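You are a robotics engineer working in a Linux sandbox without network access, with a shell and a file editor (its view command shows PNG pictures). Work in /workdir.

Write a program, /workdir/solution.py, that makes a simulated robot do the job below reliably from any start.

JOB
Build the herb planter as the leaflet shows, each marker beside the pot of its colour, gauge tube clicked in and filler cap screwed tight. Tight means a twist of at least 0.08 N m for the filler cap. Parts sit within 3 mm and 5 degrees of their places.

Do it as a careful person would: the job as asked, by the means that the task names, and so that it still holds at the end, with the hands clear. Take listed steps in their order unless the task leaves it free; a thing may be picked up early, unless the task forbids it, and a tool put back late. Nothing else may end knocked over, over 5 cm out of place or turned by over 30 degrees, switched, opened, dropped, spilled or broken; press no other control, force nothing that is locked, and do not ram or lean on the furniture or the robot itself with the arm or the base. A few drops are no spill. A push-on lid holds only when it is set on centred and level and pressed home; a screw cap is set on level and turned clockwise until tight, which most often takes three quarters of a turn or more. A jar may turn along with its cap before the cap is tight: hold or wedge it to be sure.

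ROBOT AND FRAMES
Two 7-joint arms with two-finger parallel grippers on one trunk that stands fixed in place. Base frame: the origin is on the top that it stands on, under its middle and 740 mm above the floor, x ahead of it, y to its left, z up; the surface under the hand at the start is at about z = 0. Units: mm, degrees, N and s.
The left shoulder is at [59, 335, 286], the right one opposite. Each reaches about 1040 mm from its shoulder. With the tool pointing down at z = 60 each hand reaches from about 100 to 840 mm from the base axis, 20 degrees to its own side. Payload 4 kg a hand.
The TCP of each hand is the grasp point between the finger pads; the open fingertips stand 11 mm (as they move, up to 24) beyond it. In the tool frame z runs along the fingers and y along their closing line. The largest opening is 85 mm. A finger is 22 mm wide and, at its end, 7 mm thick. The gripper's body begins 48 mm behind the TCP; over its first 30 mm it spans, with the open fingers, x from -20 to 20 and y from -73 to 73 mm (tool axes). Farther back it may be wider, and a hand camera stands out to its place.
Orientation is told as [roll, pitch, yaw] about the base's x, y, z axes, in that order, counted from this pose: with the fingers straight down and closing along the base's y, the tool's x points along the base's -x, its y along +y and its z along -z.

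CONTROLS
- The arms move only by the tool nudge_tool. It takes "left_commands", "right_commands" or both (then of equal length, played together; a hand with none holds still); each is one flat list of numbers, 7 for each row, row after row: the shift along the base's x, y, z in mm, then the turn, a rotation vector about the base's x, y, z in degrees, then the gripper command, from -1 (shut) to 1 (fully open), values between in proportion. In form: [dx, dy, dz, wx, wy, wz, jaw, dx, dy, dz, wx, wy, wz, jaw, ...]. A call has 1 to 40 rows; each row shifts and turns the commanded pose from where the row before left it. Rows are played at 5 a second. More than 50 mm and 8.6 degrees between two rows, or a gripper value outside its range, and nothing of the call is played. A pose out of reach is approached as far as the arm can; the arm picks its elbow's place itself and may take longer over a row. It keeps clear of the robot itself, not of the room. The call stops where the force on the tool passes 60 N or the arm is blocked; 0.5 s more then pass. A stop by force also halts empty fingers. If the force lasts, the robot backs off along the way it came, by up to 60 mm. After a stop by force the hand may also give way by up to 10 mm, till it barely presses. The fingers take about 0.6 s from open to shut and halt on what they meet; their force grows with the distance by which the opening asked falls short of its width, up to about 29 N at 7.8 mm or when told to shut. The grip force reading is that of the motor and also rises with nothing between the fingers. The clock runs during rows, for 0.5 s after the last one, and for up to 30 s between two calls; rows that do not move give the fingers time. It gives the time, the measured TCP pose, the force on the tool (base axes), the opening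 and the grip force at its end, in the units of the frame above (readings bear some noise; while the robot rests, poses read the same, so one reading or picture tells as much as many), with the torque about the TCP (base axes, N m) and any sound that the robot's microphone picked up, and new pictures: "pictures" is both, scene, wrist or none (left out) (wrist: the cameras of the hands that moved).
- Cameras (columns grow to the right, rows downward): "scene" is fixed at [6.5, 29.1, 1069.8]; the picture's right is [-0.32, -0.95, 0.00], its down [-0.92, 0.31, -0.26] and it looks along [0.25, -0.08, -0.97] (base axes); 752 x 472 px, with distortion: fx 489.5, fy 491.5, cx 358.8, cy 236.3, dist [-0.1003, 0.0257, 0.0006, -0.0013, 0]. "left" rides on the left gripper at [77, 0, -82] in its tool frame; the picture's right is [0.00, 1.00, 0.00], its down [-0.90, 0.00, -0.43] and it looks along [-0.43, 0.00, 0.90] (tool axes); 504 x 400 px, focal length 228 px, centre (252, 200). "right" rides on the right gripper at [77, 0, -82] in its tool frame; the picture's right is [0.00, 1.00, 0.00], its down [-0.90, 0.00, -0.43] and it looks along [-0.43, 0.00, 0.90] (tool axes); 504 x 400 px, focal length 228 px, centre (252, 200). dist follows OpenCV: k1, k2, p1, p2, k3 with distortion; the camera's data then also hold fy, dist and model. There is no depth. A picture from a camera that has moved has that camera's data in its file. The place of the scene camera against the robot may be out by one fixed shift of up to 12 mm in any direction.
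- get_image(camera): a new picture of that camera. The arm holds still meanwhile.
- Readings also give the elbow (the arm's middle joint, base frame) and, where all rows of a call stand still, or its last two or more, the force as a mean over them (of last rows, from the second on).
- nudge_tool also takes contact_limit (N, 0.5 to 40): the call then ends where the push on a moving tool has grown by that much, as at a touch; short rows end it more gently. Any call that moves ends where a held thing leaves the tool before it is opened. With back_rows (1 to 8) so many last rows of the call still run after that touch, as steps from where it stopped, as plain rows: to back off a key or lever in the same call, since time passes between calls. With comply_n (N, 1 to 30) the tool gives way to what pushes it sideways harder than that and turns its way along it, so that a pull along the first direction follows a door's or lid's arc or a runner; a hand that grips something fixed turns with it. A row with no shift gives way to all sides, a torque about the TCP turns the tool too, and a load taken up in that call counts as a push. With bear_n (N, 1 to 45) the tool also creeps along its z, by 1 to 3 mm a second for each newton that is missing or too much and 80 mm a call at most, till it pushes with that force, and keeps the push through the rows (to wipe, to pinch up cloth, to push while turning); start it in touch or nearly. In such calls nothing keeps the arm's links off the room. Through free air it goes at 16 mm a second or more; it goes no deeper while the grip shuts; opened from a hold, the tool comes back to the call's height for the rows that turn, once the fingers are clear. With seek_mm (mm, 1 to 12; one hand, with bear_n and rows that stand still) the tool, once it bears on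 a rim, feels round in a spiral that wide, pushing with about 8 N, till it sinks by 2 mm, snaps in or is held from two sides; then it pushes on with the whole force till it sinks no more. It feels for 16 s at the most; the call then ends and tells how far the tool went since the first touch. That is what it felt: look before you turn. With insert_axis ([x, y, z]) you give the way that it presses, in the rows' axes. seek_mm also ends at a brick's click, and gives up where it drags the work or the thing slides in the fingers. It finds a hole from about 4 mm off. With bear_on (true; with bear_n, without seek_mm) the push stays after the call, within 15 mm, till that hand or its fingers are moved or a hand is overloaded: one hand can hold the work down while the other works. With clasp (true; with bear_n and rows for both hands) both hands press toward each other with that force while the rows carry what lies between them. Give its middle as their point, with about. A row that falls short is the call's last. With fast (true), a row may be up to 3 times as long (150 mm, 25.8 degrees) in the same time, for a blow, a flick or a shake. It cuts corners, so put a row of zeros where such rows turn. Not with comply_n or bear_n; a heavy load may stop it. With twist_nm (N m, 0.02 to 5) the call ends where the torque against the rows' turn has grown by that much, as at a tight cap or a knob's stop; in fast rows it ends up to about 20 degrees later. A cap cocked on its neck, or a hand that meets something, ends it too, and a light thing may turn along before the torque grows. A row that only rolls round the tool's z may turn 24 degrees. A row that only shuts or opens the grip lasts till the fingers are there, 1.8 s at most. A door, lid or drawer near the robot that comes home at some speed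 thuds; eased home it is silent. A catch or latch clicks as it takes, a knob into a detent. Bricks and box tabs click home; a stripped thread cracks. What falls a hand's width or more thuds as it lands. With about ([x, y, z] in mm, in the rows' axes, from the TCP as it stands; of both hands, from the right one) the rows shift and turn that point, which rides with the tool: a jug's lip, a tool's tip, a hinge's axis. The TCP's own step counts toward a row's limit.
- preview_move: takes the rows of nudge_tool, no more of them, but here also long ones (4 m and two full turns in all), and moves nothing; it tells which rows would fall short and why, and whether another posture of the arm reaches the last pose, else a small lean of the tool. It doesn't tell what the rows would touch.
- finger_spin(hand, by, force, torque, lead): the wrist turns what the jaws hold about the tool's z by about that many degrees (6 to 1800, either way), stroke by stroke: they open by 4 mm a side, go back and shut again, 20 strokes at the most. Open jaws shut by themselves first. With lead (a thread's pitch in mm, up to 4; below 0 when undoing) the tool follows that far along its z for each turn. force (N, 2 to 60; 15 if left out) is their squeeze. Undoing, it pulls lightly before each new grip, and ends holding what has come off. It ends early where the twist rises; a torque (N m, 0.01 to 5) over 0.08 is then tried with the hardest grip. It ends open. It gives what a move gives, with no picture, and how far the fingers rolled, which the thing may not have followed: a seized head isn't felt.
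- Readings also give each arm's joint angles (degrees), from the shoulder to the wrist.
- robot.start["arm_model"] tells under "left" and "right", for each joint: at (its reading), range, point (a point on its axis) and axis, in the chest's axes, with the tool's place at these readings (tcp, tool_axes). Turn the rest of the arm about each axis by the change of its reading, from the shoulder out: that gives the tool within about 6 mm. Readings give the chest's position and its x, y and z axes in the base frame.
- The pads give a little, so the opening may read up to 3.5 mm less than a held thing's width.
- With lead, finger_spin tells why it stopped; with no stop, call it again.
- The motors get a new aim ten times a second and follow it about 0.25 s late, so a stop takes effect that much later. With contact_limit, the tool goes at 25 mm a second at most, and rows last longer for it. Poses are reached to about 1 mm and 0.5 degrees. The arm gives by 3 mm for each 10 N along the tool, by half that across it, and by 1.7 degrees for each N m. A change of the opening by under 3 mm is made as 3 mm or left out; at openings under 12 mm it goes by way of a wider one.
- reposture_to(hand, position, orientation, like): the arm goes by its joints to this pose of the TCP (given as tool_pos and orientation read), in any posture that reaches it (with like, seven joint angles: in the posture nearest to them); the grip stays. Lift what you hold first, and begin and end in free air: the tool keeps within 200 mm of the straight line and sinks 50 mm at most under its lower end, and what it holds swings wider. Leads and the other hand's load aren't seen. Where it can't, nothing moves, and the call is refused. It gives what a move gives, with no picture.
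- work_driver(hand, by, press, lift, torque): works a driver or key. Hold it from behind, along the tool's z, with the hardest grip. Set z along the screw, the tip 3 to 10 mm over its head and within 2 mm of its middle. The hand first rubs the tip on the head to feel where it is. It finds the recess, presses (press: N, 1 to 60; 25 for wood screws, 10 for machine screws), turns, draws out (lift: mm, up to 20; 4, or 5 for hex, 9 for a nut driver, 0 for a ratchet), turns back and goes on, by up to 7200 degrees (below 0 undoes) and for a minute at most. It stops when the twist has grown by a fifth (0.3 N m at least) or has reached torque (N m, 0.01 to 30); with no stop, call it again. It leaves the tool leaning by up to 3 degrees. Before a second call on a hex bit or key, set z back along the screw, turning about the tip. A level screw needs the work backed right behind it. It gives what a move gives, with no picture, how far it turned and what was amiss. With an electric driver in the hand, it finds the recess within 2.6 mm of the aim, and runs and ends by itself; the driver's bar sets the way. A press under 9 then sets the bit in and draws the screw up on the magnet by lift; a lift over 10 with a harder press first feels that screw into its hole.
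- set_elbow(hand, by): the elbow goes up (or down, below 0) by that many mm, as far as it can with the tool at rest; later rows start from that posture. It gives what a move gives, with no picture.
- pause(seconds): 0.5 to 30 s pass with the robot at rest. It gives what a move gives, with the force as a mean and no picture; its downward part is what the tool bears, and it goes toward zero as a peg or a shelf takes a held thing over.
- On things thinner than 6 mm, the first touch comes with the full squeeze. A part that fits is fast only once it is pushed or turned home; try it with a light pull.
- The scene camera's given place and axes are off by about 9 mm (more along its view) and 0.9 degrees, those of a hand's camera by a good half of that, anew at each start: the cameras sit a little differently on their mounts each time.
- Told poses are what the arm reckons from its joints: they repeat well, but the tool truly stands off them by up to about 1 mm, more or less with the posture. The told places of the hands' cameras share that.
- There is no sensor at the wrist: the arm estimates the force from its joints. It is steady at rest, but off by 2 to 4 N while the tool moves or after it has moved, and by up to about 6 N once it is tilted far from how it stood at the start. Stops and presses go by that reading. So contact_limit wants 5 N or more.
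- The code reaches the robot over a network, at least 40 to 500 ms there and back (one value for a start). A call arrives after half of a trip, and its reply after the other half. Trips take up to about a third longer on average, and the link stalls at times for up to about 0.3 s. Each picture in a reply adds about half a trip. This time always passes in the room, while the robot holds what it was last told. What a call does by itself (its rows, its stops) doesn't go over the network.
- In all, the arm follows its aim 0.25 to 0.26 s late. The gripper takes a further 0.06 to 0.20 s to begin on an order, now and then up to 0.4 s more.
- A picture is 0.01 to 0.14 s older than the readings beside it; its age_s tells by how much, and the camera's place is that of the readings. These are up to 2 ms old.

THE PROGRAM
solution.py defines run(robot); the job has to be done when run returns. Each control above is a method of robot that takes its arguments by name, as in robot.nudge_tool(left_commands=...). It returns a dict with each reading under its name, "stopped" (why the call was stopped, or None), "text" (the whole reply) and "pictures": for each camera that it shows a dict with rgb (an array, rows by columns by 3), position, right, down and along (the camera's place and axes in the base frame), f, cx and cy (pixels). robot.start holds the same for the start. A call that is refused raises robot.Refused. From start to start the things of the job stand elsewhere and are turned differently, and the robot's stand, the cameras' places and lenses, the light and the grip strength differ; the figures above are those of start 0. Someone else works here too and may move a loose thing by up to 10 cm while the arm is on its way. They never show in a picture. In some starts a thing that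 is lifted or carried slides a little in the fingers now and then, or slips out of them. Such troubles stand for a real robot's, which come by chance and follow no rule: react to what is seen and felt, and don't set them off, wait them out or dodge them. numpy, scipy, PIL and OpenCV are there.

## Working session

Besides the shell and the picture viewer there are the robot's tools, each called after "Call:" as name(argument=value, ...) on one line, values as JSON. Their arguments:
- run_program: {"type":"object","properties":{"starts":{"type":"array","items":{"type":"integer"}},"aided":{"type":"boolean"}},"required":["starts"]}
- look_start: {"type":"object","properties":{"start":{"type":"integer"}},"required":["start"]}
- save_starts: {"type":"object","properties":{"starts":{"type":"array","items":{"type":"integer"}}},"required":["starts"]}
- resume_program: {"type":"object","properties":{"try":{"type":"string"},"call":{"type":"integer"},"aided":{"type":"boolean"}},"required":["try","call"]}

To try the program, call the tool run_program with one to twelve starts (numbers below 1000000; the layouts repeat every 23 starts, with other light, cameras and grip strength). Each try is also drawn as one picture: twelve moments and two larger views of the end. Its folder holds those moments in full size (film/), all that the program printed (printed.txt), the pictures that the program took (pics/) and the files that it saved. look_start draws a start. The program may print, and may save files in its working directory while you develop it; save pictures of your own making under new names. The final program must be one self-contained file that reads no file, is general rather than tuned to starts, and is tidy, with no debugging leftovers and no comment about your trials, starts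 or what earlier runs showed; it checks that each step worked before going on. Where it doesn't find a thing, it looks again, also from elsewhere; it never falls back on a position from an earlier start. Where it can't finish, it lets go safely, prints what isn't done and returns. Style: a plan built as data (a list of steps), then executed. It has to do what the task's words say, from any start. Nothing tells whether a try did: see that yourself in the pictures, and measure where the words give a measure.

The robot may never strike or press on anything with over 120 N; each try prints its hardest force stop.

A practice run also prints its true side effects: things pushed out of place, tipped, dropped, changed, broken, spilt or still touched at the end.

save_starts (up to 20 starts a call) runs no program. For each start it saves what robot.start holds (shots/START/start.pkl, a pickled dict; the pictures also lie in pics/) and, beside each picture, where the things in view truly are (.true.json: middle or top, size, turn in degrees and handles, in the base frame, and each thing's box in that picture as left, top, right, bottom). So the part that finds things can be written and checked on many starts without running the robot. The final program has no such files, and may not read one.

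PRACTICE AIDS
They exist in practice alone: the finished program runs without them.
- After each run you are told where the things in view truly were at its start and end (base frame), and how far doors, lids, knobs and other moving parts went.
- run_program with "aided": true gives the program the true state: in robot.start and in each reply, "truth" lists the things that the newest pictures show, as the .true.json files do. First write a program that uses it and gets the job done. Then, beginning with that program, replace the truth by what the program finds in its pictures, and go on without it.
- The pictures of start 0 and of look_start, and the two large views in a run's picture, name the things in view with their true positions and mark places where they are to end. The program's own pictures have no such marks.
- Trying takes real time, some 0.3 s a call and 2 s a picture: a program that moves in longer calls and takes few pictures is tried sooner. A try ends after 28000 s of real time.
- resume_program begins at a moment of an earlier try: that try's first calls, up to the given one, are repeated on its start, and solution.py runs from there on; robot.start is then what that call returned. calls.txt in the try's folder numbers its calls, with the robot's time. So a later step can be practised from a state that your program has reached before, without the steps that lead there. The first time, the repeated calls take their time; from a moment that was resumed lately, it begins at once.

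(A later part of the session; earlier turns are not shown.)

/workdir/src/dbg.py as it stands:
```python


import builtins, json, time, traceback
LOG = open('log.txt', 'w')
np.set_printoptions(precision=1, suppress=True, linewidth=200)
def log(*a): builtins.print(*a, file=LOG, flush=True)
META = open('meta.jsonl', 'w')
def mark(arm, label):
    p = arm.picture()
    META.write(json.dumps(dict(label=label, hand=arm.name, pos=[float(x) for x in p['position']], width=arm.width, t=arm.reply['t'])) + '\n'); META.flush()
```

View /workdir/v/a.png

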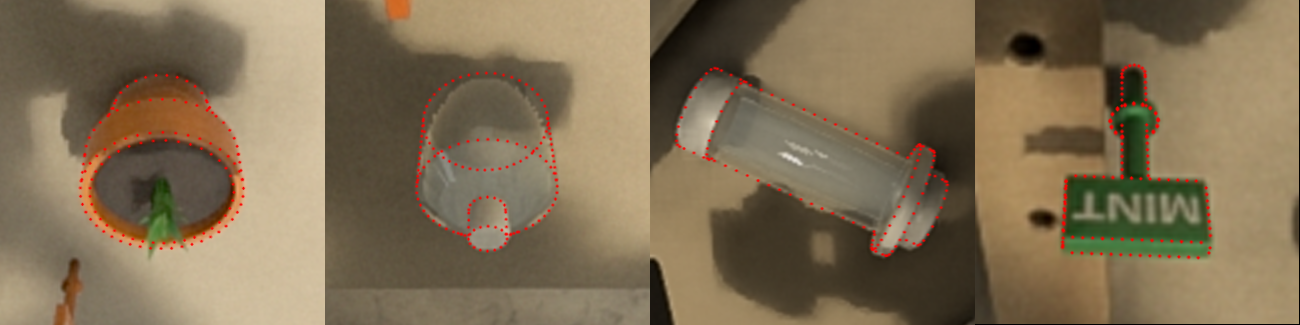

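```bash
cd /workdir && ls && ls src && cat mk.sh && cat src/10_geom.py src/20_parts.py
```

```text
__pycache__
a1.py
a2.py
a3.py
a4.py
a5.py
a6.py
a7.py
b1.py
b2.py
b3.py
b4.py
b5.py
b6.py
b7.py
dev.py
dims.py
lib0.py
lib1.py
mk.sh
off.py
pics
runs
runs_io.py
shots
solution.py
src
start0
tools.py
v
10_geom.py
20_parts.py
30_arm.py
35_hand.py
40_sight.py
45_search.py
50_room.py
55_table.py
dbg.py
old_30_arm.txt
x_high.py
x_mech.py
x_mech2.py
x_mechlib.py
x_survey.py
x_survey2.py
#!/bin/sh
cd /workdir; cat src/[1-8]*.py src/dbg.py "$@" > solution.py; python3 -m py_compile solution.py
import copy
import functools
import itertools
from dataclasses import dataclass

import cv2
import numpy as np
from scipy import ndimage
from scipy.spatial.transform import Rotation

# ---------------------------------------------------------------- frames

UP = np.array([0.0, 0.0, 1.0])
TOOL_DOWN = np.diag([-1.0, 1.0, -1.0])


def vec(*values):
    return np.array(values, float)


def unit(v):
    return v / np.maximum(np.linalg.norm(v, axis=-1, keepdims=True), 1e-9)


def wrap(angle, period=360.0):
    return (angle + period / 2) % period - period / 2


def heading(v):
    return float(np.degrees(np.arctan2(v[1], v[0])))


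def angle_between(a, b):
    return float(np.degrees(np.arccos(np.clip(unit(a) @ unit(b), -1, 1))))


def turn(rotvec):
    """Rotation matrix of a rotation vector in degrees."""
    return cv2.Rodrigues(np.radians(np.asarray(rotvec, float)))[0]


def rotvec_of(matrix):
    return Rotation.from_matrix(matrix).as_rotvec(degrees=True)


class Pose:
    """A rigid placement: rotation matrix R and position p."""

    def __init__(self, R=None, p=(0, 0, 0)):
        self.R = np.eye(3) if R is None else np.asarray(R, float)
        self.p = np.asarray(p, float)

    def __matmul__(self, other):
        return Pose(self.R @ other.R, self.R @ other.p + self.p)

    def __call__(self, points):
        return np.asarray(points, float) @ self.R.T + self.p

    def inv(self):
        return Pose(self.R.T, -self.R.T @ self.p)

    def shifted(self, shift):
        return Pose(self.R, self.p + shift)

    def raised(self, dz):
        return self.shifted(UP * dz)

    @property
    def yaw(self):
        return heading(self.R[:, 0])

    @property
    def tilt(self):
        return angle_between(self.R[:, 2], UP)


def upright(x, y, z=0.0, yaw=0.0):
    return Pose(turn([0, 0, yaw]), (x, y, z))


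def tool_pose(p, yaw, pitch=0.0):
    """Fingers down, leaned about their closing line by pitch, then turned by yaw."""
    return Pose(turn([0, 0, yaw]) @ turn([0, pitch, 0]) @ TOOL_DOWN, p)


# ---------------------------------------------------------------- shapes

class Shape:
    """A part as upright cones and boxes, with the edges that a camera can see of it."""

    def __init__(self, step=3.0):
        self.step = step
        self.cones, self.boxes, self.flanks = [], [], []
        self.points, self.tangents = np.zeros((0, 3)), np.zeros((0, 3))

    def _add(self, points, tangents):
        self.points = np.vstack([self.points, points])
        self.tangents = np.vstack([self.tangents, tangents])
        return self

    def ring(self, r, z, at=(0, 0), count=None):
        count = count or int(np.clip(2 * np.pi * r / self.step, 16, 48))
        a = np.arange(count) * 2 * np.pi / count
        c, s = np.cos(a), np.sin(a)
        return self._add(np.c_[at[0] + r * c, at[1] + r * s, z + 0 * a], np.c_[-s, c, 0 * a])

    def line(self, a, b, count=None):
        a, b = vec(*a), vec(*b)
        count = count or int(np.clip(np.linalg.norm(b - a) / self.step, 2, 36))
        t = (np.arange(count)[:, None] + 1.0) / (count + 1)
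        return self._add(a + t * (b - a), np.tile(unit(b - a), (count, 1)))

    def rectangle(self, hx, hy, z, at=(0, 0), corner=0.0):
        x, y = at
        for s in (-1, 1):
            self.line((x - hx + corner, y + s * hy, z), (x + hx - corner, y + s * hy, z))
            self.line((x + s * hx, y - hy + corner, z), (x + s * hx, y + hy - corner, z))
        return self

    def cone(self, z0, z1, r0, r1=None, at=(0, 0), rings=(True, True), solid=True):
        r1 = r0 if r1 is None else r1
        self.flanks.append((*at, z0, z1, r0, r1, int(np.clip(round((z1 - z0) / self.step), 1, 16))))
        if solid:
            self.cones.append((*at, z0, z1, min(r0, r1)))
        for wanted, r, z in zip(rings, (r0, r1), (z0, z1)):
            if wanted:
                self.ring(r, z, at)
        return self

    def box(self, z0, z1, hx, hy, at=(0, 0), edges=True):
        x, y = at
        self.boxes.append((x - hx, y - hy, z0, x + hx, y + hy, z1))
        if edges:
            self.rectangle(hx, hy, z0, at).rectangle(hx, hy, z1, at)
            for sx in (-hx, hx):
                for sy in (-hy, hy):
                    self.line((x + sx, y + sy, z0), (x + sx, y + sy, z1))
        return self

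    def lumps(self):
        """Points round each of the shape's cones and boxes."""
        a = np.arange(16) * np.pi / 8
        cones = [np.vstack([np.c_[x + r * np.cos(a), y + r * np.sin(a), z + 0 * a] for z, r in ((z0, r0), (z1, r1))])
                 for x, y, z0, z1, r0, r1, _ in self.flanks]
        return cones + [np.array(list(itertools.product(*zip(box[:3], box[3:])))) for box in self.boxes]

    def outline(self, eye):
        """Edge points and their directions as seen from eye, all in the part's frame."""
        points, tangents = [self.points], [self.tangents]
        for x, y, z0, z1, r0, r1, count in self.flanks:
            slope = (r1 - r0) / (z1 - z0)
            away = max(np.hypot(eye[0] - x, eye[1] - y), 1e-6)
            half = np.arccos(np.clip((r0 + slope * (eye[2] - z0)) / away, -1, 1))
            z = z0 + (np.arange(count) + 0.5) * (z1 - z0) / count
            r = r0 + slope * (z - z0)
            for a in np.arctan2(eye[1] - y, eye[0] - x) + vec(-half, half):
                points.append(np.c_[x + r * np.cos(a), y + r * np.sin(a), z])
                tangents.append(np.tile(unit(vec(slope * np.cos(a), slope * np.sin(a), 1)), (count, 1)))
        return np.vstack(points), np.vstack(tangents)

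    def hides(self, points, eye, skin=0.25):
        """Which points the solids hide from eye, all in the part's frame."""
        ray = eye - points
        ray = np.where(np.abs(ray) < 1e-6, 1e-6, ray)
        hidden = np.zeros(len(points), bool)
        for box in self.boxes:
            a, b = (vec(*box[:3]) + skin - points) / ray, (vec(*box[3:]) - skin - points) / ray
            hidden |= np.maximum(np.minimum(a, b).max(1), 0) < np.minimum(np.maximum(a, b).min(1), 1)
        flat = (ray[:, :2] ** 2).sum(1)
        for x, y, z0, z1, r in self.cones:
            off = points[:, :2] - (x, y)
            mid = -(off * ray[:, :2]).sum(1) / flat
            reach = np.sqrt(np.maximum(mid ** 2 - ((off ** 2).sum(1) - (r - skin) ** 2) / flat, 0))
            a, b = (z0 + skin - points[:, 2]) / ray[:, 2], (z1 - skin - points[:, 2]) / ray[:, 2]
            hidden |= (np.maximum(np.maximum(np.minimum(a, b), mid - reach), 0)
                       < np.minimum(np.minimum(np.maximum(a, b), mid + reach), 1))
        return hidden


# ---------------------------------------------------------------- the planter, as the leaflet shows it

POT_HOLES = {"green": (-70, 40), "purple": (10, 40), "yellow": (-70, -40), "orange": (10, -40)}
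MARKER_HOLES = {"green": (-34, 73), "purple": (46, 73), "yellow": (-34, -73), "orange": (46, -73)}
GAUGE_HOLE, FILLER_NECK = (78, 45), (78, -40)
TANK_FLOOR, TANK_RIM, DECK_LIP, DECK_TOP = 4.0, 60.0, 7.0, 12.0


def tank_shape():
    shape = Shape(6).rectangle(115, 88, TANK_RIM, corner=8).rectangle(112, 85, TANK_RIM, corner=8)
    shape.rectangle(115, 88, 0, corner=8)
    for side in (-1, 1):
        shape.box(0, TANK_RIM, 1.5, 88, (side * 113.5, 0), False).box(0, TANK_RIM, 115, 1.5, (0, side * 86.5), False)
    shape.step = 3
    for at, bore in [(at, 6.8) for at in POT_HOLES.values()] + [(GAUGE_HOLE, 10.2)]:
        shape.cone(TANK_FLOOR, 14, bore + 2.5, at=at).ring(bore, 14, at)
    return shape.box(0, TANK_FLOOR, 112, 85, edges=False)


def deck_shape():
    shape = Shape(5).rectangle(115, 88, DECK_TOP, corner=8).box(0, DECK_TOP, 115, 88, edges=False)
    for at in POT_HOLES.values():
        shape.ring(24.8, DECK_TOP, at)
    for at in MARKER_HOLES.values():
        shape.ring(3.8, DECK_TOP, at, 10)
    shape.ring(11.4, DECK_TOP, GAUGE_HOLE).cone(DECK_TOP, 22, 16, at=FILLER_NECK, rings=(False, True))
    return shape.box(DECK_TOP, 32, 45, 6, edges=False)


def leaflet_shape():
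    shape = Shape(10)
    for a, b in (((0, -212, 0), (0, 212, 0)), ((0, -212, 298), (0, 212, 298)),
                 ((0, -212, 0), (0, -212, 298)), ((0, 212, 0), (0, 212, 298))):
        shape.line(a, b)
    for z in range(0, 298, 10):
        shape.box(z, z + 10, 4, 214, (4, 0), False)
    return shape


def circle(r, z, count=8):
    a = np.arange(count) * 2 * np.pi / count
    return np.c_[r * np.cos(a), r * np.sin(a), z + 0 * a]


def on_axis(*heights):
    return np.outer(heights, UP)


@dataclass(eq=False)
class Kind:
    """What is known of a sort of part. Its frame has its origin under its foot and z up along it."""
    name: str
    shape: Shape
    core: float                 # height of the point by which it is looked for
    spots: np.ndarray           # points that show its colour
    step: float = 2.5           # mm between the places tried in a search
    period: float = 0           # turn about z after which it looks the same; 0 if round
    lying: tuple = ()           # (tilt, height of the core) of each way it may lie

    @property
    def pivot(self):
        return UP * self.core


LEAFLET = leaflet_shape()
TABLE = Shape(25).rectangle(405, 600, 0)
TANK = Kind("tank", tank_shape(), 60, circle(70, 60, 12), 6, 360)
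DECK = Kind("deck", deck_shape(), 12, vec(*[(x, y, 12) for x in (-105, -30, 50, 105) for y in (-62, 0, 62)]), 6, 360)
RACK = Kind("rack", Shape(6).box(0, 20, 125, 20), 20, vec(*[(x, y, 20) for x in range(-105, 106, 30) for y in (-13, 13)]), 5, 180)
WICK = Kind("wick", Shape(2.5).cone(0, 45, 6), 30, on_axis(15, 25, 35, 42), 2, lying=((90, 6),))
FLOAT = Kind("float", Shape(2.5).cone(0, 20, 9).cone(20, 25, 9, 3, rings=(False, False))
             .cone(25, 80, 2.9, rings=(False, True)), 58, on_axis(40, 50, 60, 70, 77), 2, lying=((92, 7.5),))
CAP = Kind("filler cap", Shape(3).cone(0, 15.5, 20), 8, circle(13, 12), 3)
TUBE = Kind("gauge tube", Shape(2.5).cone(0, 7, 10.5, rings=(True, False)).cone(7, 11, 14.7)
            .cone(11, 56, 10, rings=(False, False)).cone(56, 65, 10.5), 33, on_axis(4, 9, 20, 33, 45, 60), lying=((94.4, 13),))
POT = Kind("pot", Shape(4).cone(0, 27, 20.5, 23.1, rings=(True, False)).cone(27, 46, 29).ring(26, 46),
           30, circle(27.5, 45, 12), 3)
DOME = Kind("dome", Shape(3).cone(0, 34.5, 24.4, rings=(True, False), solid=False)
            .cone(34.5, 44.5, 24.4, 15.5, rings=(False, False), solid=False).cone(45, 57, 7),
            25, np.vstack([circle(14, 20, 6), on_axis(50, 56)]))
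MARKER = Kind("marker", Shape(2).cone(0, 15, 2.7, rings=(True, False)).cone(15, 18, 5.5)
              .cone(18, 38, 2.7, rings=(False, False)).box(38, 55, 15, 2.5), 46,
              vec((-10, 0, 47), (10, 0, 47), (0, 0, 42), (0, 0, 52), (0, 0, 28), (0, 0, 16)), 2, 180, ((94, 3.5),))
```

```bash
cd /workdir && cat src/30_arm.py src/35_hand.py src/40_sight.py
```

```text
# ---------------------------------------------------------------- arms

UPPER_ARM, FOREARM, WRIST_TO_TCP = 420.8, 314.4, 309.5
FULL_OPENING = 85.0
MOUNT = Pose(turn([0, -25.5, 0]) @ turn([0, 0, 90]), (77, 0, -82))
PARKED = vec(0, 0, 0, 55, 0, 105, 0)


class Trouble(Exception):
    """A step went wrong in a way that another attempt may mend."""


def camera_pose(picture):
    u, _, vt = np.linalg.svd(np.array([picture["right"], picture["down"], picture["along"]], float).T)
    return Pose(u @ vt, picture["position"])


class Arm:
    """Moves one arm and keeps track of its commanded pose. Joint angles are signed as on the right arm."""

    def __init__(self, robot, name):
        self.robot, self.name = robot, name
        self.side = 1 if name == "left" else -1
        self.signs = vec(-self.side, 1, -self.side, 1, -self.side, 1, -self.side)
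        self.shoulder = vec(60, 330 * self.side, 285.7)
        self.reply = robot.start
        self.opening = FULL_OPENING
        self.aim = self.told()
        self.mount, self.calibrated, self.tint = MOUNT, False, None

    def read(self, what):
        return np.array(self.reply[f"{self.name}_{what}"], float)

    @property
    def width(self):
        return float(self.read("gripper_width"))

    @property
    def joints(self):
        return self.read("joint angles") * self.signs

    def told(self):
        picture = (self.reply.get("pictures") or {}).get(self.name)
        if picture is not None:
            return camera_pose(picture) @ MOUNT.inv()
        spin = Rotation.from_euler("xyz", self.read("orientation"), degrees=True).as_matrix()
        return Pose(spin @ TOOL_DOWN, self.read("tool_pos"))

    def forward(self, q):
        """Elbow, wrist and tool pose at these joint angles."""
        upper = turn([0, 0, q[0]]) @ turn([0, q[1], 0])
        fore = upper @ turn([0, 0, -q[2]]) @ turn([0, q[3], 0])
        hand = fore @ turn([0, 0, -q[4]]) @ turn([0, q[5], 0]) @ turn([0, 0, 180 - q[6]])
        elbow = self.shoulder + UPPER_ARM * upper[:, 2]
        wrist = elbow + FOREARM * fore[:, 2]
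        return elbow, wrist, Pose(hand, wrist + WRIST_TO_TCP * hand[:, 2])

    def inverse(self, tool):
        """Joint angles with the elbow up, and their strain: 0 in easy postures, 1 at the joints' ends."""
        out = tool.p - WRIST_TO_TCP * tool.R[:, 2] - self.shoulder
        span, flat = np.linalg.norm(out), np.hypot(*out[:2])
        bend = np.arccos(np.clip((span ** 2 - UPPER_ARM ** 2 - FOREARM ** 2) / (2 * UPPER_ARM * FOREARM), -1, 1))
        lean = np.arctan2(flat, out[2]) - np.arctan2(FOREARM * np.sin(bend), UPPER_ARM + FOREARM * np.cos(bend))
        q = vec(heading(out), np.degrees(lean), 0, np.degrees(bend), 0, 0, 0)
        M = (turn([0, 0, q[0]]) @ turn([0, q[1] + q[3], 0])).T @ tool.R
        q[4:] = -heading(M[:, 2]), angle_between(M[:, 2], UP), wrap(180 - heading((-M[2, 0], M[2, 1])))
        strain = max(0, (q[3] - 132) / 10, (span - 665) / 50, (q[5] - 92) / 20, (32 - q[5]) / 20,
                     (abs(q[4]) - 55) / 50, (abs(q[6]) - 128) / 37, (abs(q[0]) - 120) / 40, (150 - flat) / 40)
        return q, strain

    def play(self, poses, hold=1, picture=False, **options):
        """Send the tool through the poses, one a row; gives the reason if it was stopped."""
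        poses = list(poses) + [poses[-1] if poses else self.aim] * hold
        jaw = float(np.clip(2 * self.opening / FULL_OPENING - 1, -1, 1))
        for first in range(0, len(poses), 40):
            rows = []
            for pose in poses[first:first + 40]:
                rows += [*(pose.p - self.aim.p), *rotvec_of(pose.R @ self.aim.R.T), jaw]
                self.aim = pose
            if picture and first + 40 >= len(poses):
                options["pictures"] = "wrist"
            self.reply = self.robot.nudge_tool(**{f"{self.name}_commands": [float(x) for x in rows]}, **options)
            if self.reply["stopped"] or "bear_n" in options:
                self.aim = self.told()
                return self.reply["stopped"]
        return None

    def line(self, target, step=40.0):
        """Poses along the straight way to target."""
        spin, shift = rotvec_of(target.R @ self.aim.R.T), target.p - self.aim.p
        count = int(max(1, np.ceil(np.linalg.norm(shift) / step), np.ceil(np.linalg.norm(spin) / 8)))
        return [Pose(turn(spin * t) @ self.aim.R, self.aim.p + t * shift) for t in np.arange(1, count + 1) / count]

    def arrived(self, target):
        if self.reply["stopped"]:
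            self.aim = self.told()
            raise Trouble(f"the {self.name} arm was stopped: {self.reply['stopped']}")
        told = self.told()
        if np.linalg.norm(told.p - target.p) > 6 or np.linalg.norm(rotvec_of(told.R @ target.R.T)) > 3:
            self.aim = told
            raise Trouble(f"the {self.name} arm fell short")
        self.aim = target

    def move(self, target, step=40.0, picture=False, hold=1):
        """Go straight through free air."""
        self.play(self.line(target, step), hold, picture)
        self.arrived(target)

    def swing(self, target):
        """Go by the joints through free air, into the posture with the elbow up."""
        orientation = Rotation.from_matrix(target.R @ TOOL_DOWN).as_euler("xyz", degrees=True)
        self.reply = self.robot.reposture_to(hand=self.name, position=target.p.tolist(), orientation=orientation.tolist(),
                                             like=(self.inverse(target)[0] * self.signs).tolist())
        self.arrived(target)

    def grip(self, opening):
        self.opening = float(np.clip(opening, 0, FULL_OPENING))
        self.play([], hold=2)
        return self.width

    def picture(self):
        if self.name not in (self.reply.get("pictures") or {}):
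            self.reply = {**self.reply, **self.robot.get_image(camera=self.name)}
        return self.reply["pictures"][self.name]


# ---------------------------------------------------------------- hand

def fingertip(opening):
    """How far the fingertips stand beyond the TCP."""
    return 11 + 54 * (np.sqrt(1 - ((opening / 2 - 5.1) / 57.15) ** 2) - 0.756)


def hand_pieces(opening):
    """The gripper as frustums along the tool's z; each end is (z, x from, x to, y from, y to)."""
    tip, half = fingertip(opening), opening / 2
    finger = [((tip, -11, 11, half, half + 7), (tip - 7, -11, 11, half, half + 7)),
              ((tip - 7, -11, 11, half, half + 12), (tip - 42, -13, 13, half, half + 15)),
              ((tip - 42, -18, 18, max(half - 4, 1), half + 24), (tip - 55, -18, 18, max(half - 8, 1), half + 34)),
              ((tip - 55, -18, 18, max(half - 8, 1), half + 34), (-72, -20, 20, 5, 72)),
              ((-72, -20, 20, 0, 72), (-95, -20, 20, 0, 60))]
    mirrored = [tuple((z, x0, x1, -y1, -y0) for z, x0, x1, y0, y1 in ends) for ends in finger]
    return finger + mirrored + [((-70, -32, 32, -40, 40), (-160, -40, 40, -42, 42))]


CAMERA_BODY = ((-72, 35, 98, -48, 48), (-135, 35, 112, -48, 48))


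@functools.lru_cache(None)
def hand_points(opening):
    """Points all over the gripper and its camera, in the tool's frame."""
    points = []
    for ends in hand_pieces(opening) + [CAMERA_BODY]:
        step = 7 if ends[0][0] > -30 else 14
        for z, x0, x1, y0, y1 in np.linspace(*ends, int((ends[0][0] - ends[1][0]) / step / 1.5) + 2):
            xs, ys = np.meshgrid(np.linspace(x0, x1, int((x1 - x0) / step) + 2), np.linspace(y0, y1, int((y1 - y0) / step) + 2))
            points.append(np.c_[xs.ravel(), ys.ravel(), np.full(xs.size, z)])
    return np.vstack(points)


# ---------------------------------------------------------------- pictures

EDGE_BINS = 8
TABLE_TINT = vec(0.19, 0.02)
# hue in the plane of warmth and greenness, its leeway, and the saturation from which it begins and is full
HUES = {"green": (85, 25, 0.1, 0.2), "purple": (-105, 20, 0.1, 0.2), "yellow": (18, 6.5, 0.3, 0.5),
        "orange": (-3, 6, 0.4, 0.55), "red": (-17, 7, 0.28, 0.5), "blue": (180, 25, 0.25, 0.45),
        "wood": (4, 9, 0.26, 0.33)}


def sample(image, uv):
    grid = uv.reshape(-1, uv.shape[-2], 2).astype(np.float32)
    return cv2.remap(image, grid, None, cv2.INTER_LINEAR, borderMode=cv2.BORDER_CONSTANT).reshape(*uv.shape[:-1], -1)


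def ramp(x, low, high):
    return np.clip((x - low) / (high - low), 0, 1)


class View:
    """One picture of a hand's camera, with its edges and colours."""

    def __init__(self, arm, picture):
        self.arm, self.opening = arm, arm.width
        self.tool = camera_pose(picture) @ MOUNT.inv()
        self.focal, self.centre = picture["f"], vec(picture["cx"] - 0.5, picture["cy"] - 0.5)
        self.rgb = np.asarray(picture["rgb"], np.float32)
        red, green, blue = cv2.split(cv2.GaussianBlur(self.rgb / vec(1.18, 1.03, 0.84).astype(np.float32), (0, 0), 0.7))
        light = (red + green + blue) / 3
        planes = np.dstack([light, red - blue, 1.3 * green - 0.65 * (red + blue)])
        self.gx, self.gy = cv2.Sobel(planes, cv2.CV_32F, 1, 0) / 8, cv2.Sobel(planes, cv2.CV_32F, 0, 1) / 8
        level = cv2.GaussianBlur(light, (0, 0), 3) + 40
        grain = np.median((np.sqrt((self.gx ** 2 + self.gy ** 2).sum(2)) / level)[:220])
        self.faint = level * max(0.012, 1.6 * grain)
        self.cache, self.narrowed = {}, None

    @property
    def camera(self):
        return self.tool @ self.arm.mount

    def pixels(self, local):
        return local[..., :2] / np.maximum(local[..., 2:], 1) * self.focal + self.centre

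    def project(self, points):
        return self.pixels(self.camera.inv()(points))

    def cached(self, key, make):
        if key not in self.cache:
            self.cache[key] = make()
        return self.cache[key]

    @property
    def clear(self):
        """1 where the picture is not covered by the hand's own fingers."""
        def make():
            mask = np.zeros(self.rgb.shape[:2], np.uint8)
            for ends in hand_pieces(self.opening):
                corners = [(x, y, max(z, -100)) for z, x0, x1, y0, y1 in ends for x in (x0, x1) for y in (y0, y1)]
                uv = np.clip(self.pixels(self.arm.mount.inv()(corners)), -3000, 3000)
                cv2.fillConvexPoly(mask, cv2.convexHull(np.int32(uv)), 1)
            mask = 1 - cv2.dilate(mask, np.ones((7, 7) if self.arm.calibrated else (45, 45), np.uint8))
            mask[:3] = mask[-36:] = mask[:, :3] = mask[:, -3:] = 0
            return mask
        return self.cached(("clear", self.arm.calibrated), make) if self.narrowed is None else self.narrowed

    def lookup(self, local):
        """Rows and columns of points in the camera's frame; those outside land on the border."""
        uv = np.rint(self.pixels(local))
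        height, width = self.rgb.shape[:2]
        return np.clip(uv[..., 1], 0, height - 1).astype(int), np.clip(uv[..., 0], 0, width - 1).astype(int)

    def shows(self, points):
        return self.clear[self.lookup(self.camera.inv()(points))] > 0

    def edge_maps(self, slack):
        """For each direction, how surely an edge runs within slack pixels."""
        def make():
            xx, yy, xy = (self.gx ** 2).sum(2), (self.gy ** 2).sum(2), (self.gx * self.gy).sum(2)
            power = np.hypot(xx - yy, 2 * xy) + 1e-6
            sure = 255 * power / (power + 2 * self.faint ** 2)
            disc = cv2.getStructuringElement(cv2.MORPH_ELLIPSE, (2 * slack + 1,) * 2)
            aligned = [ramp(((xx - yy) * np.cos(a) + 2 * xy * np.sin(a)) / power, 0.5, 0.9)
                       for a in np.arange(EDGE_BINS) * 2 * np.pi / EDGE_BINS]
            return np.array([cv2.dilate(np.uint8(sure * part), disc) for part in aligned])
        return self.cached(("edges", slack), make)

    def chroma(self):
        """Warmth (red against blue) and greenness of each pixel."""
        def make():
            red, green, blue = cv2.split(np.log(cv2.GaussianBlur(self.rgb, (0, 0), 0.8) + 6))
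            return np.dstack([red - blue, green - (red + blue) / 2])
        return self.cached("chroma", make)

    def colour_map(self, colour):
        """How well each pixel fits a colour, from 0 to 1; the table's own colour sets the white."""
        def make():
            warm, green = cv2.split(self.chroma() - (self.arm.tint - TABLE_TINT).astype(np.float32))
            if colour == "pale":
                return (1 - ramp(warm, 0.09, 0.17)) * ramp(warm, -0.3, -0.2) * (1 - ramp(np.abs(green), 0.06, 0.12))
            if colour == "felt":
                around = cv2.medianBlur(np.uint8(np.clip(128 + 400 * warm, 0, 255)), 41) / np.float32(400) - 0.32
                return ((0.3 + 0.7 * ramp(np.abs(around - warm), 0.01, 0.05)) * (1 - ramp(np.abs(warm - 0.1), 0.08, 0.16))
                        * (1 - ramp(np.abs(green), 0.06, 0.12)))
            hue, near, weak, strong = HUES[colour]
            off = np.abs(wrap(np.degrees(np.arctan2(green, warm)) - hue))
            return ramp(np.hypot(warm, green), weak, strong) * (1 - ramp(off, near, 2 * near))
        return self.cached(colour, make)

    def without(self, placed_shapes):
        """The same view with whatever these shapes cover left out."""
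        mask = self.clear.copy()
        for shape, pose in placed_shapes:
            for lump in shape.lumps():
                local = self.camera.inv()(pose(lump))
                if local[:, 2].min() > 20:
                    hull = cv2.convexHull(np.int32(np.clip(self.pixels(local), -3000, 3000)))
                    cv2.fillConvexPoly(mask, hull, 0)
                    cv2.polylines(mask, [hull], True, 0, 3)
        view = copy.copy(self)
        view.narrowed = mask
        return view

    def nearest_edges(self, uv, normals, radius):
        """For each pixel, the way along its normal to the likeliest edge, and how sure that edge is."""
        steps = np.arange(-radius - 1, radius + 1.01, 0.5)
        probes = uv[:, None] + steps[None, :, None] * normals[:, None]
        gx, gy = sample(self.gx, probes), sample(self.gy, probes)
        nx, ny = normals[:, None, :1], normals[:, None, 1:]
        across, along = np.linalg.norm(gx * nx + gy * ny, axis=2), np.linalg.norm(gx * ny - gy * nx, axis=2)
        strength = np.maximum(across - along, 0)[:, 1:-1] / (sample(self.faint, uv[None])[0] + 1e-3)
        sure = strength ** 2 / (strength ** 2 + 1) * ((across[:, 1:-1] >= across[:, :-2]) & (across[:, 1:-1] > across[:, 2:]))
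        best = (sure * (1 + 0.1 * np.minimum(strength, 5)) * np.exp(-(steps[1:-1] / radius) ** 2)).argmax(1)
        rows = np.arange(len(uv))
        a, b, c = across[rows, best], across[rows, best + 1], across[rows, best + 2]
        return steps[best + 1] + 0.25 * np.clip((a - c) / np.minimum(a - 2 * b + c, -1e-6), -1, 1), sure[rows, best]


# ---------------------------------------------------------------- fitting shapes to pictures

def seen_outline(shape, pose, view, blockers=()):
    """The edge points of a shape that the camera faces, in the camera's frame, and their normals in the picture."""
    camera = view.camera
    eye = pose.inv()(camera.p)
    points, tangents = shape.outline(eye)
    keep = ~shape.hides(points, eye)
    for other, placed in blockers:
        keep &= ~other.hides((placed.inv() @ pose)(points), placed.inv()(camera.p), skin=-1.0)
    local = camera.inv() @ pose
    points, tangents = local(points[keep]), tangents[keep] @ local.R.T
    run = unit(tangents[:, :2] - points[:, :2] * tangents[:, 2:] / np.maximum(points[:, 2:], 1))
    return points, np.c_[-run[:, 1], run[:, 0]]


def edge_terms(shape, pose, view, radius, blockers):
    """Pixel gaps between a shape's edges and the picture's, their weights, and how they change with the points."""
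    points, normals = seen_outline(shape, pose, view, blockers)
    keep = view.clear[view.lookup(points)] > 0
    points, normals = points[keep], normals[keep]
    if not len(points):
        return points, points, np.zeros(0), np.zeros(0)
    gaps, weights = view.nearest_edges(view.pixels(points), normals, radius)
    slopes = view.focal / points[:, 2:] * np.c_[normals, -(normals * points[:, :2]).sum(1) / points[:, 2]]
    return points, slopes, gaps, weights


def robust_step(slopes, gaps, weights, radius, offset, spread):
    """The change of the unknowns that closes the gaps best, given how far they already are from their prior."""
    step = np.zeros(len(spread))
    for _ in range(5):
        weighted = slopes * (weights / (1 + ((gaps - slopes @ step) / (0.4 * radius)) ** 2) ** 2)[:, None]
        step = np.linalg.solve(slopes.T @ weighted + np.diag(spread ** -2.0), weighted.T @ gaps - offset / spread ** 2)
    return step


def nudged(pose, change, pivot, axes):
    """A pose turned about its own point pivot and shifted; change is in mm and degrees along axes."""
    spin = turn(axes @ change[3:])
    return Pose(spin @ pose.R, pose(pivot) + axes @ change[:3] - spin @ pose.R @ pivot)


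def refine(shape, pose, views, spread, radii=(5, 3, 2, 1.5, 1.5), blockers=(), axes=np.eye(3), pivot=np.zeros(3)):
    """Fit a shape's pose to the pictures' edges. Gives the pose and the share of its edges that were found."""
    spread, offset, support = np.maximum(vec(*spread), 1e-3), np.zeros(6), 0.0
    for radius in radii:
        rows, gaps, weights = [], [], []
        for view in views:
            points, slopes, gap, weight = edge_terms(shape, pose, view, radius, blockers)
            camera = view.camera
            slopes = slopes @ camera.R.T
            rows.append(np.c_[slopes @ axes, np.radians(np.cross(camera(points) - pose(pivot), slopes)) @ axes])
            gaps.append(gap)
            weights.append(weight)
        rows, gaps, weights = np.vstack(rows), np.concatenate(gaps), np.concatenate(weights)
        step = robust_step(rows, gaps, weights, radius, offset, spread)
        pose, offset = nudged(pose, step, pivot, axes), offset + step
        support = float((weights * np.exp(-((gaps - rows @ step) / 1.3) ** 2)).sum() / (len(gaps) + 8))
    return pose, support


def calibrate(arm, shape, pose, views):
    """Fit the camera's seat on its hand, and with it a shape that stands on the table, to pictures from all round."""
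    spread, offset = vec(8, 8, 1e-3, 1e-3, 1e-3, 3, 6, 6, 6, 0.7, 0.7, 0.7), np.zeros(12)
    for radius in (8, 6, 4, 3, 2, 2, 1.5, 1.5):
        rows, gaps, weights = [], [], []
        for view in views:
            points, slopes, gap, weight = edge_terms(shape, pose, view, radius, ())
            camera = view.camera
            outer = slopes @ camera.R.T
            rows.append(np.c_[outer, np.radians(np.cross(camera(points) - pose.p, outer)),
                              -slopes, -np.radians(np.cross(points, slopes))])
            gaps.append(gap)
            weights.append(weight)
        step = robust_step(np.vstack(rows), np.concatenate(gaps), np.concatenate(weights), radius, offset, spread)
        pose, offset = nudged(pose, step[:6], np.zeros(3), np.eye(3)), offset + step
        arm.mount = arm.mount @ Pose(turn(step[9:]), step[6:9])
    return pose


def edge_scores(shape, pose, shifts, views, step):
    """How well the pictures' edges bear out a shape at each of the shifts from pose, which lie step mm apart."""
    total, count = np.zeros(len(shifts)), np.zeros(len(shifts))
    tiles = np.floor(shifts[:, :2] / 100) @ (1, 1000)
    for tile in np.unique(tiles):
        inside = np.nonzero(tiles == tile)[0]
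        middle = shifts[inside].mean(0)
        for view in views:
            points, normals = seen_outline(shape, pose.shifted(middle), view)
            thin = slice(None, None, len(points) // 90 + 1)
            points, normals = points[thin], normals[thin]
            depth = np.median(points[:, 2])
            if depth < 40:
                continue
            bins = np.rint(np.arctan2(normals[:, 1], normals[:, 0]) * EDGE_BINS / np.pi).astype(int) % EDGE_BINS
            rows, columns = view.lookup(points[None] + ((shifts[inside] - middle) @ view.camera.R)[:, None])
            shown = view.clear[rows, columns]
            slack = int(min(0.55 * step * view.focal / depth, 5))
            total[inside] += (view.edge_maps(slack)[bins, rows, columns] * shown).sum(1) / (255 * len(points))
            count[inside] += shown.mean(1)
    return total / (count + 0.25)


def grid(x0, x1, y0, y1, step):
    xs, ys = np.meshgrid(np.arange(x0, x1 + 1e-6, step), np.arange(y0, y1 + 1e-6, step))
    return np.c_[xs.ravel(), ys.ravel(), np.zeros(xs.size)]
```

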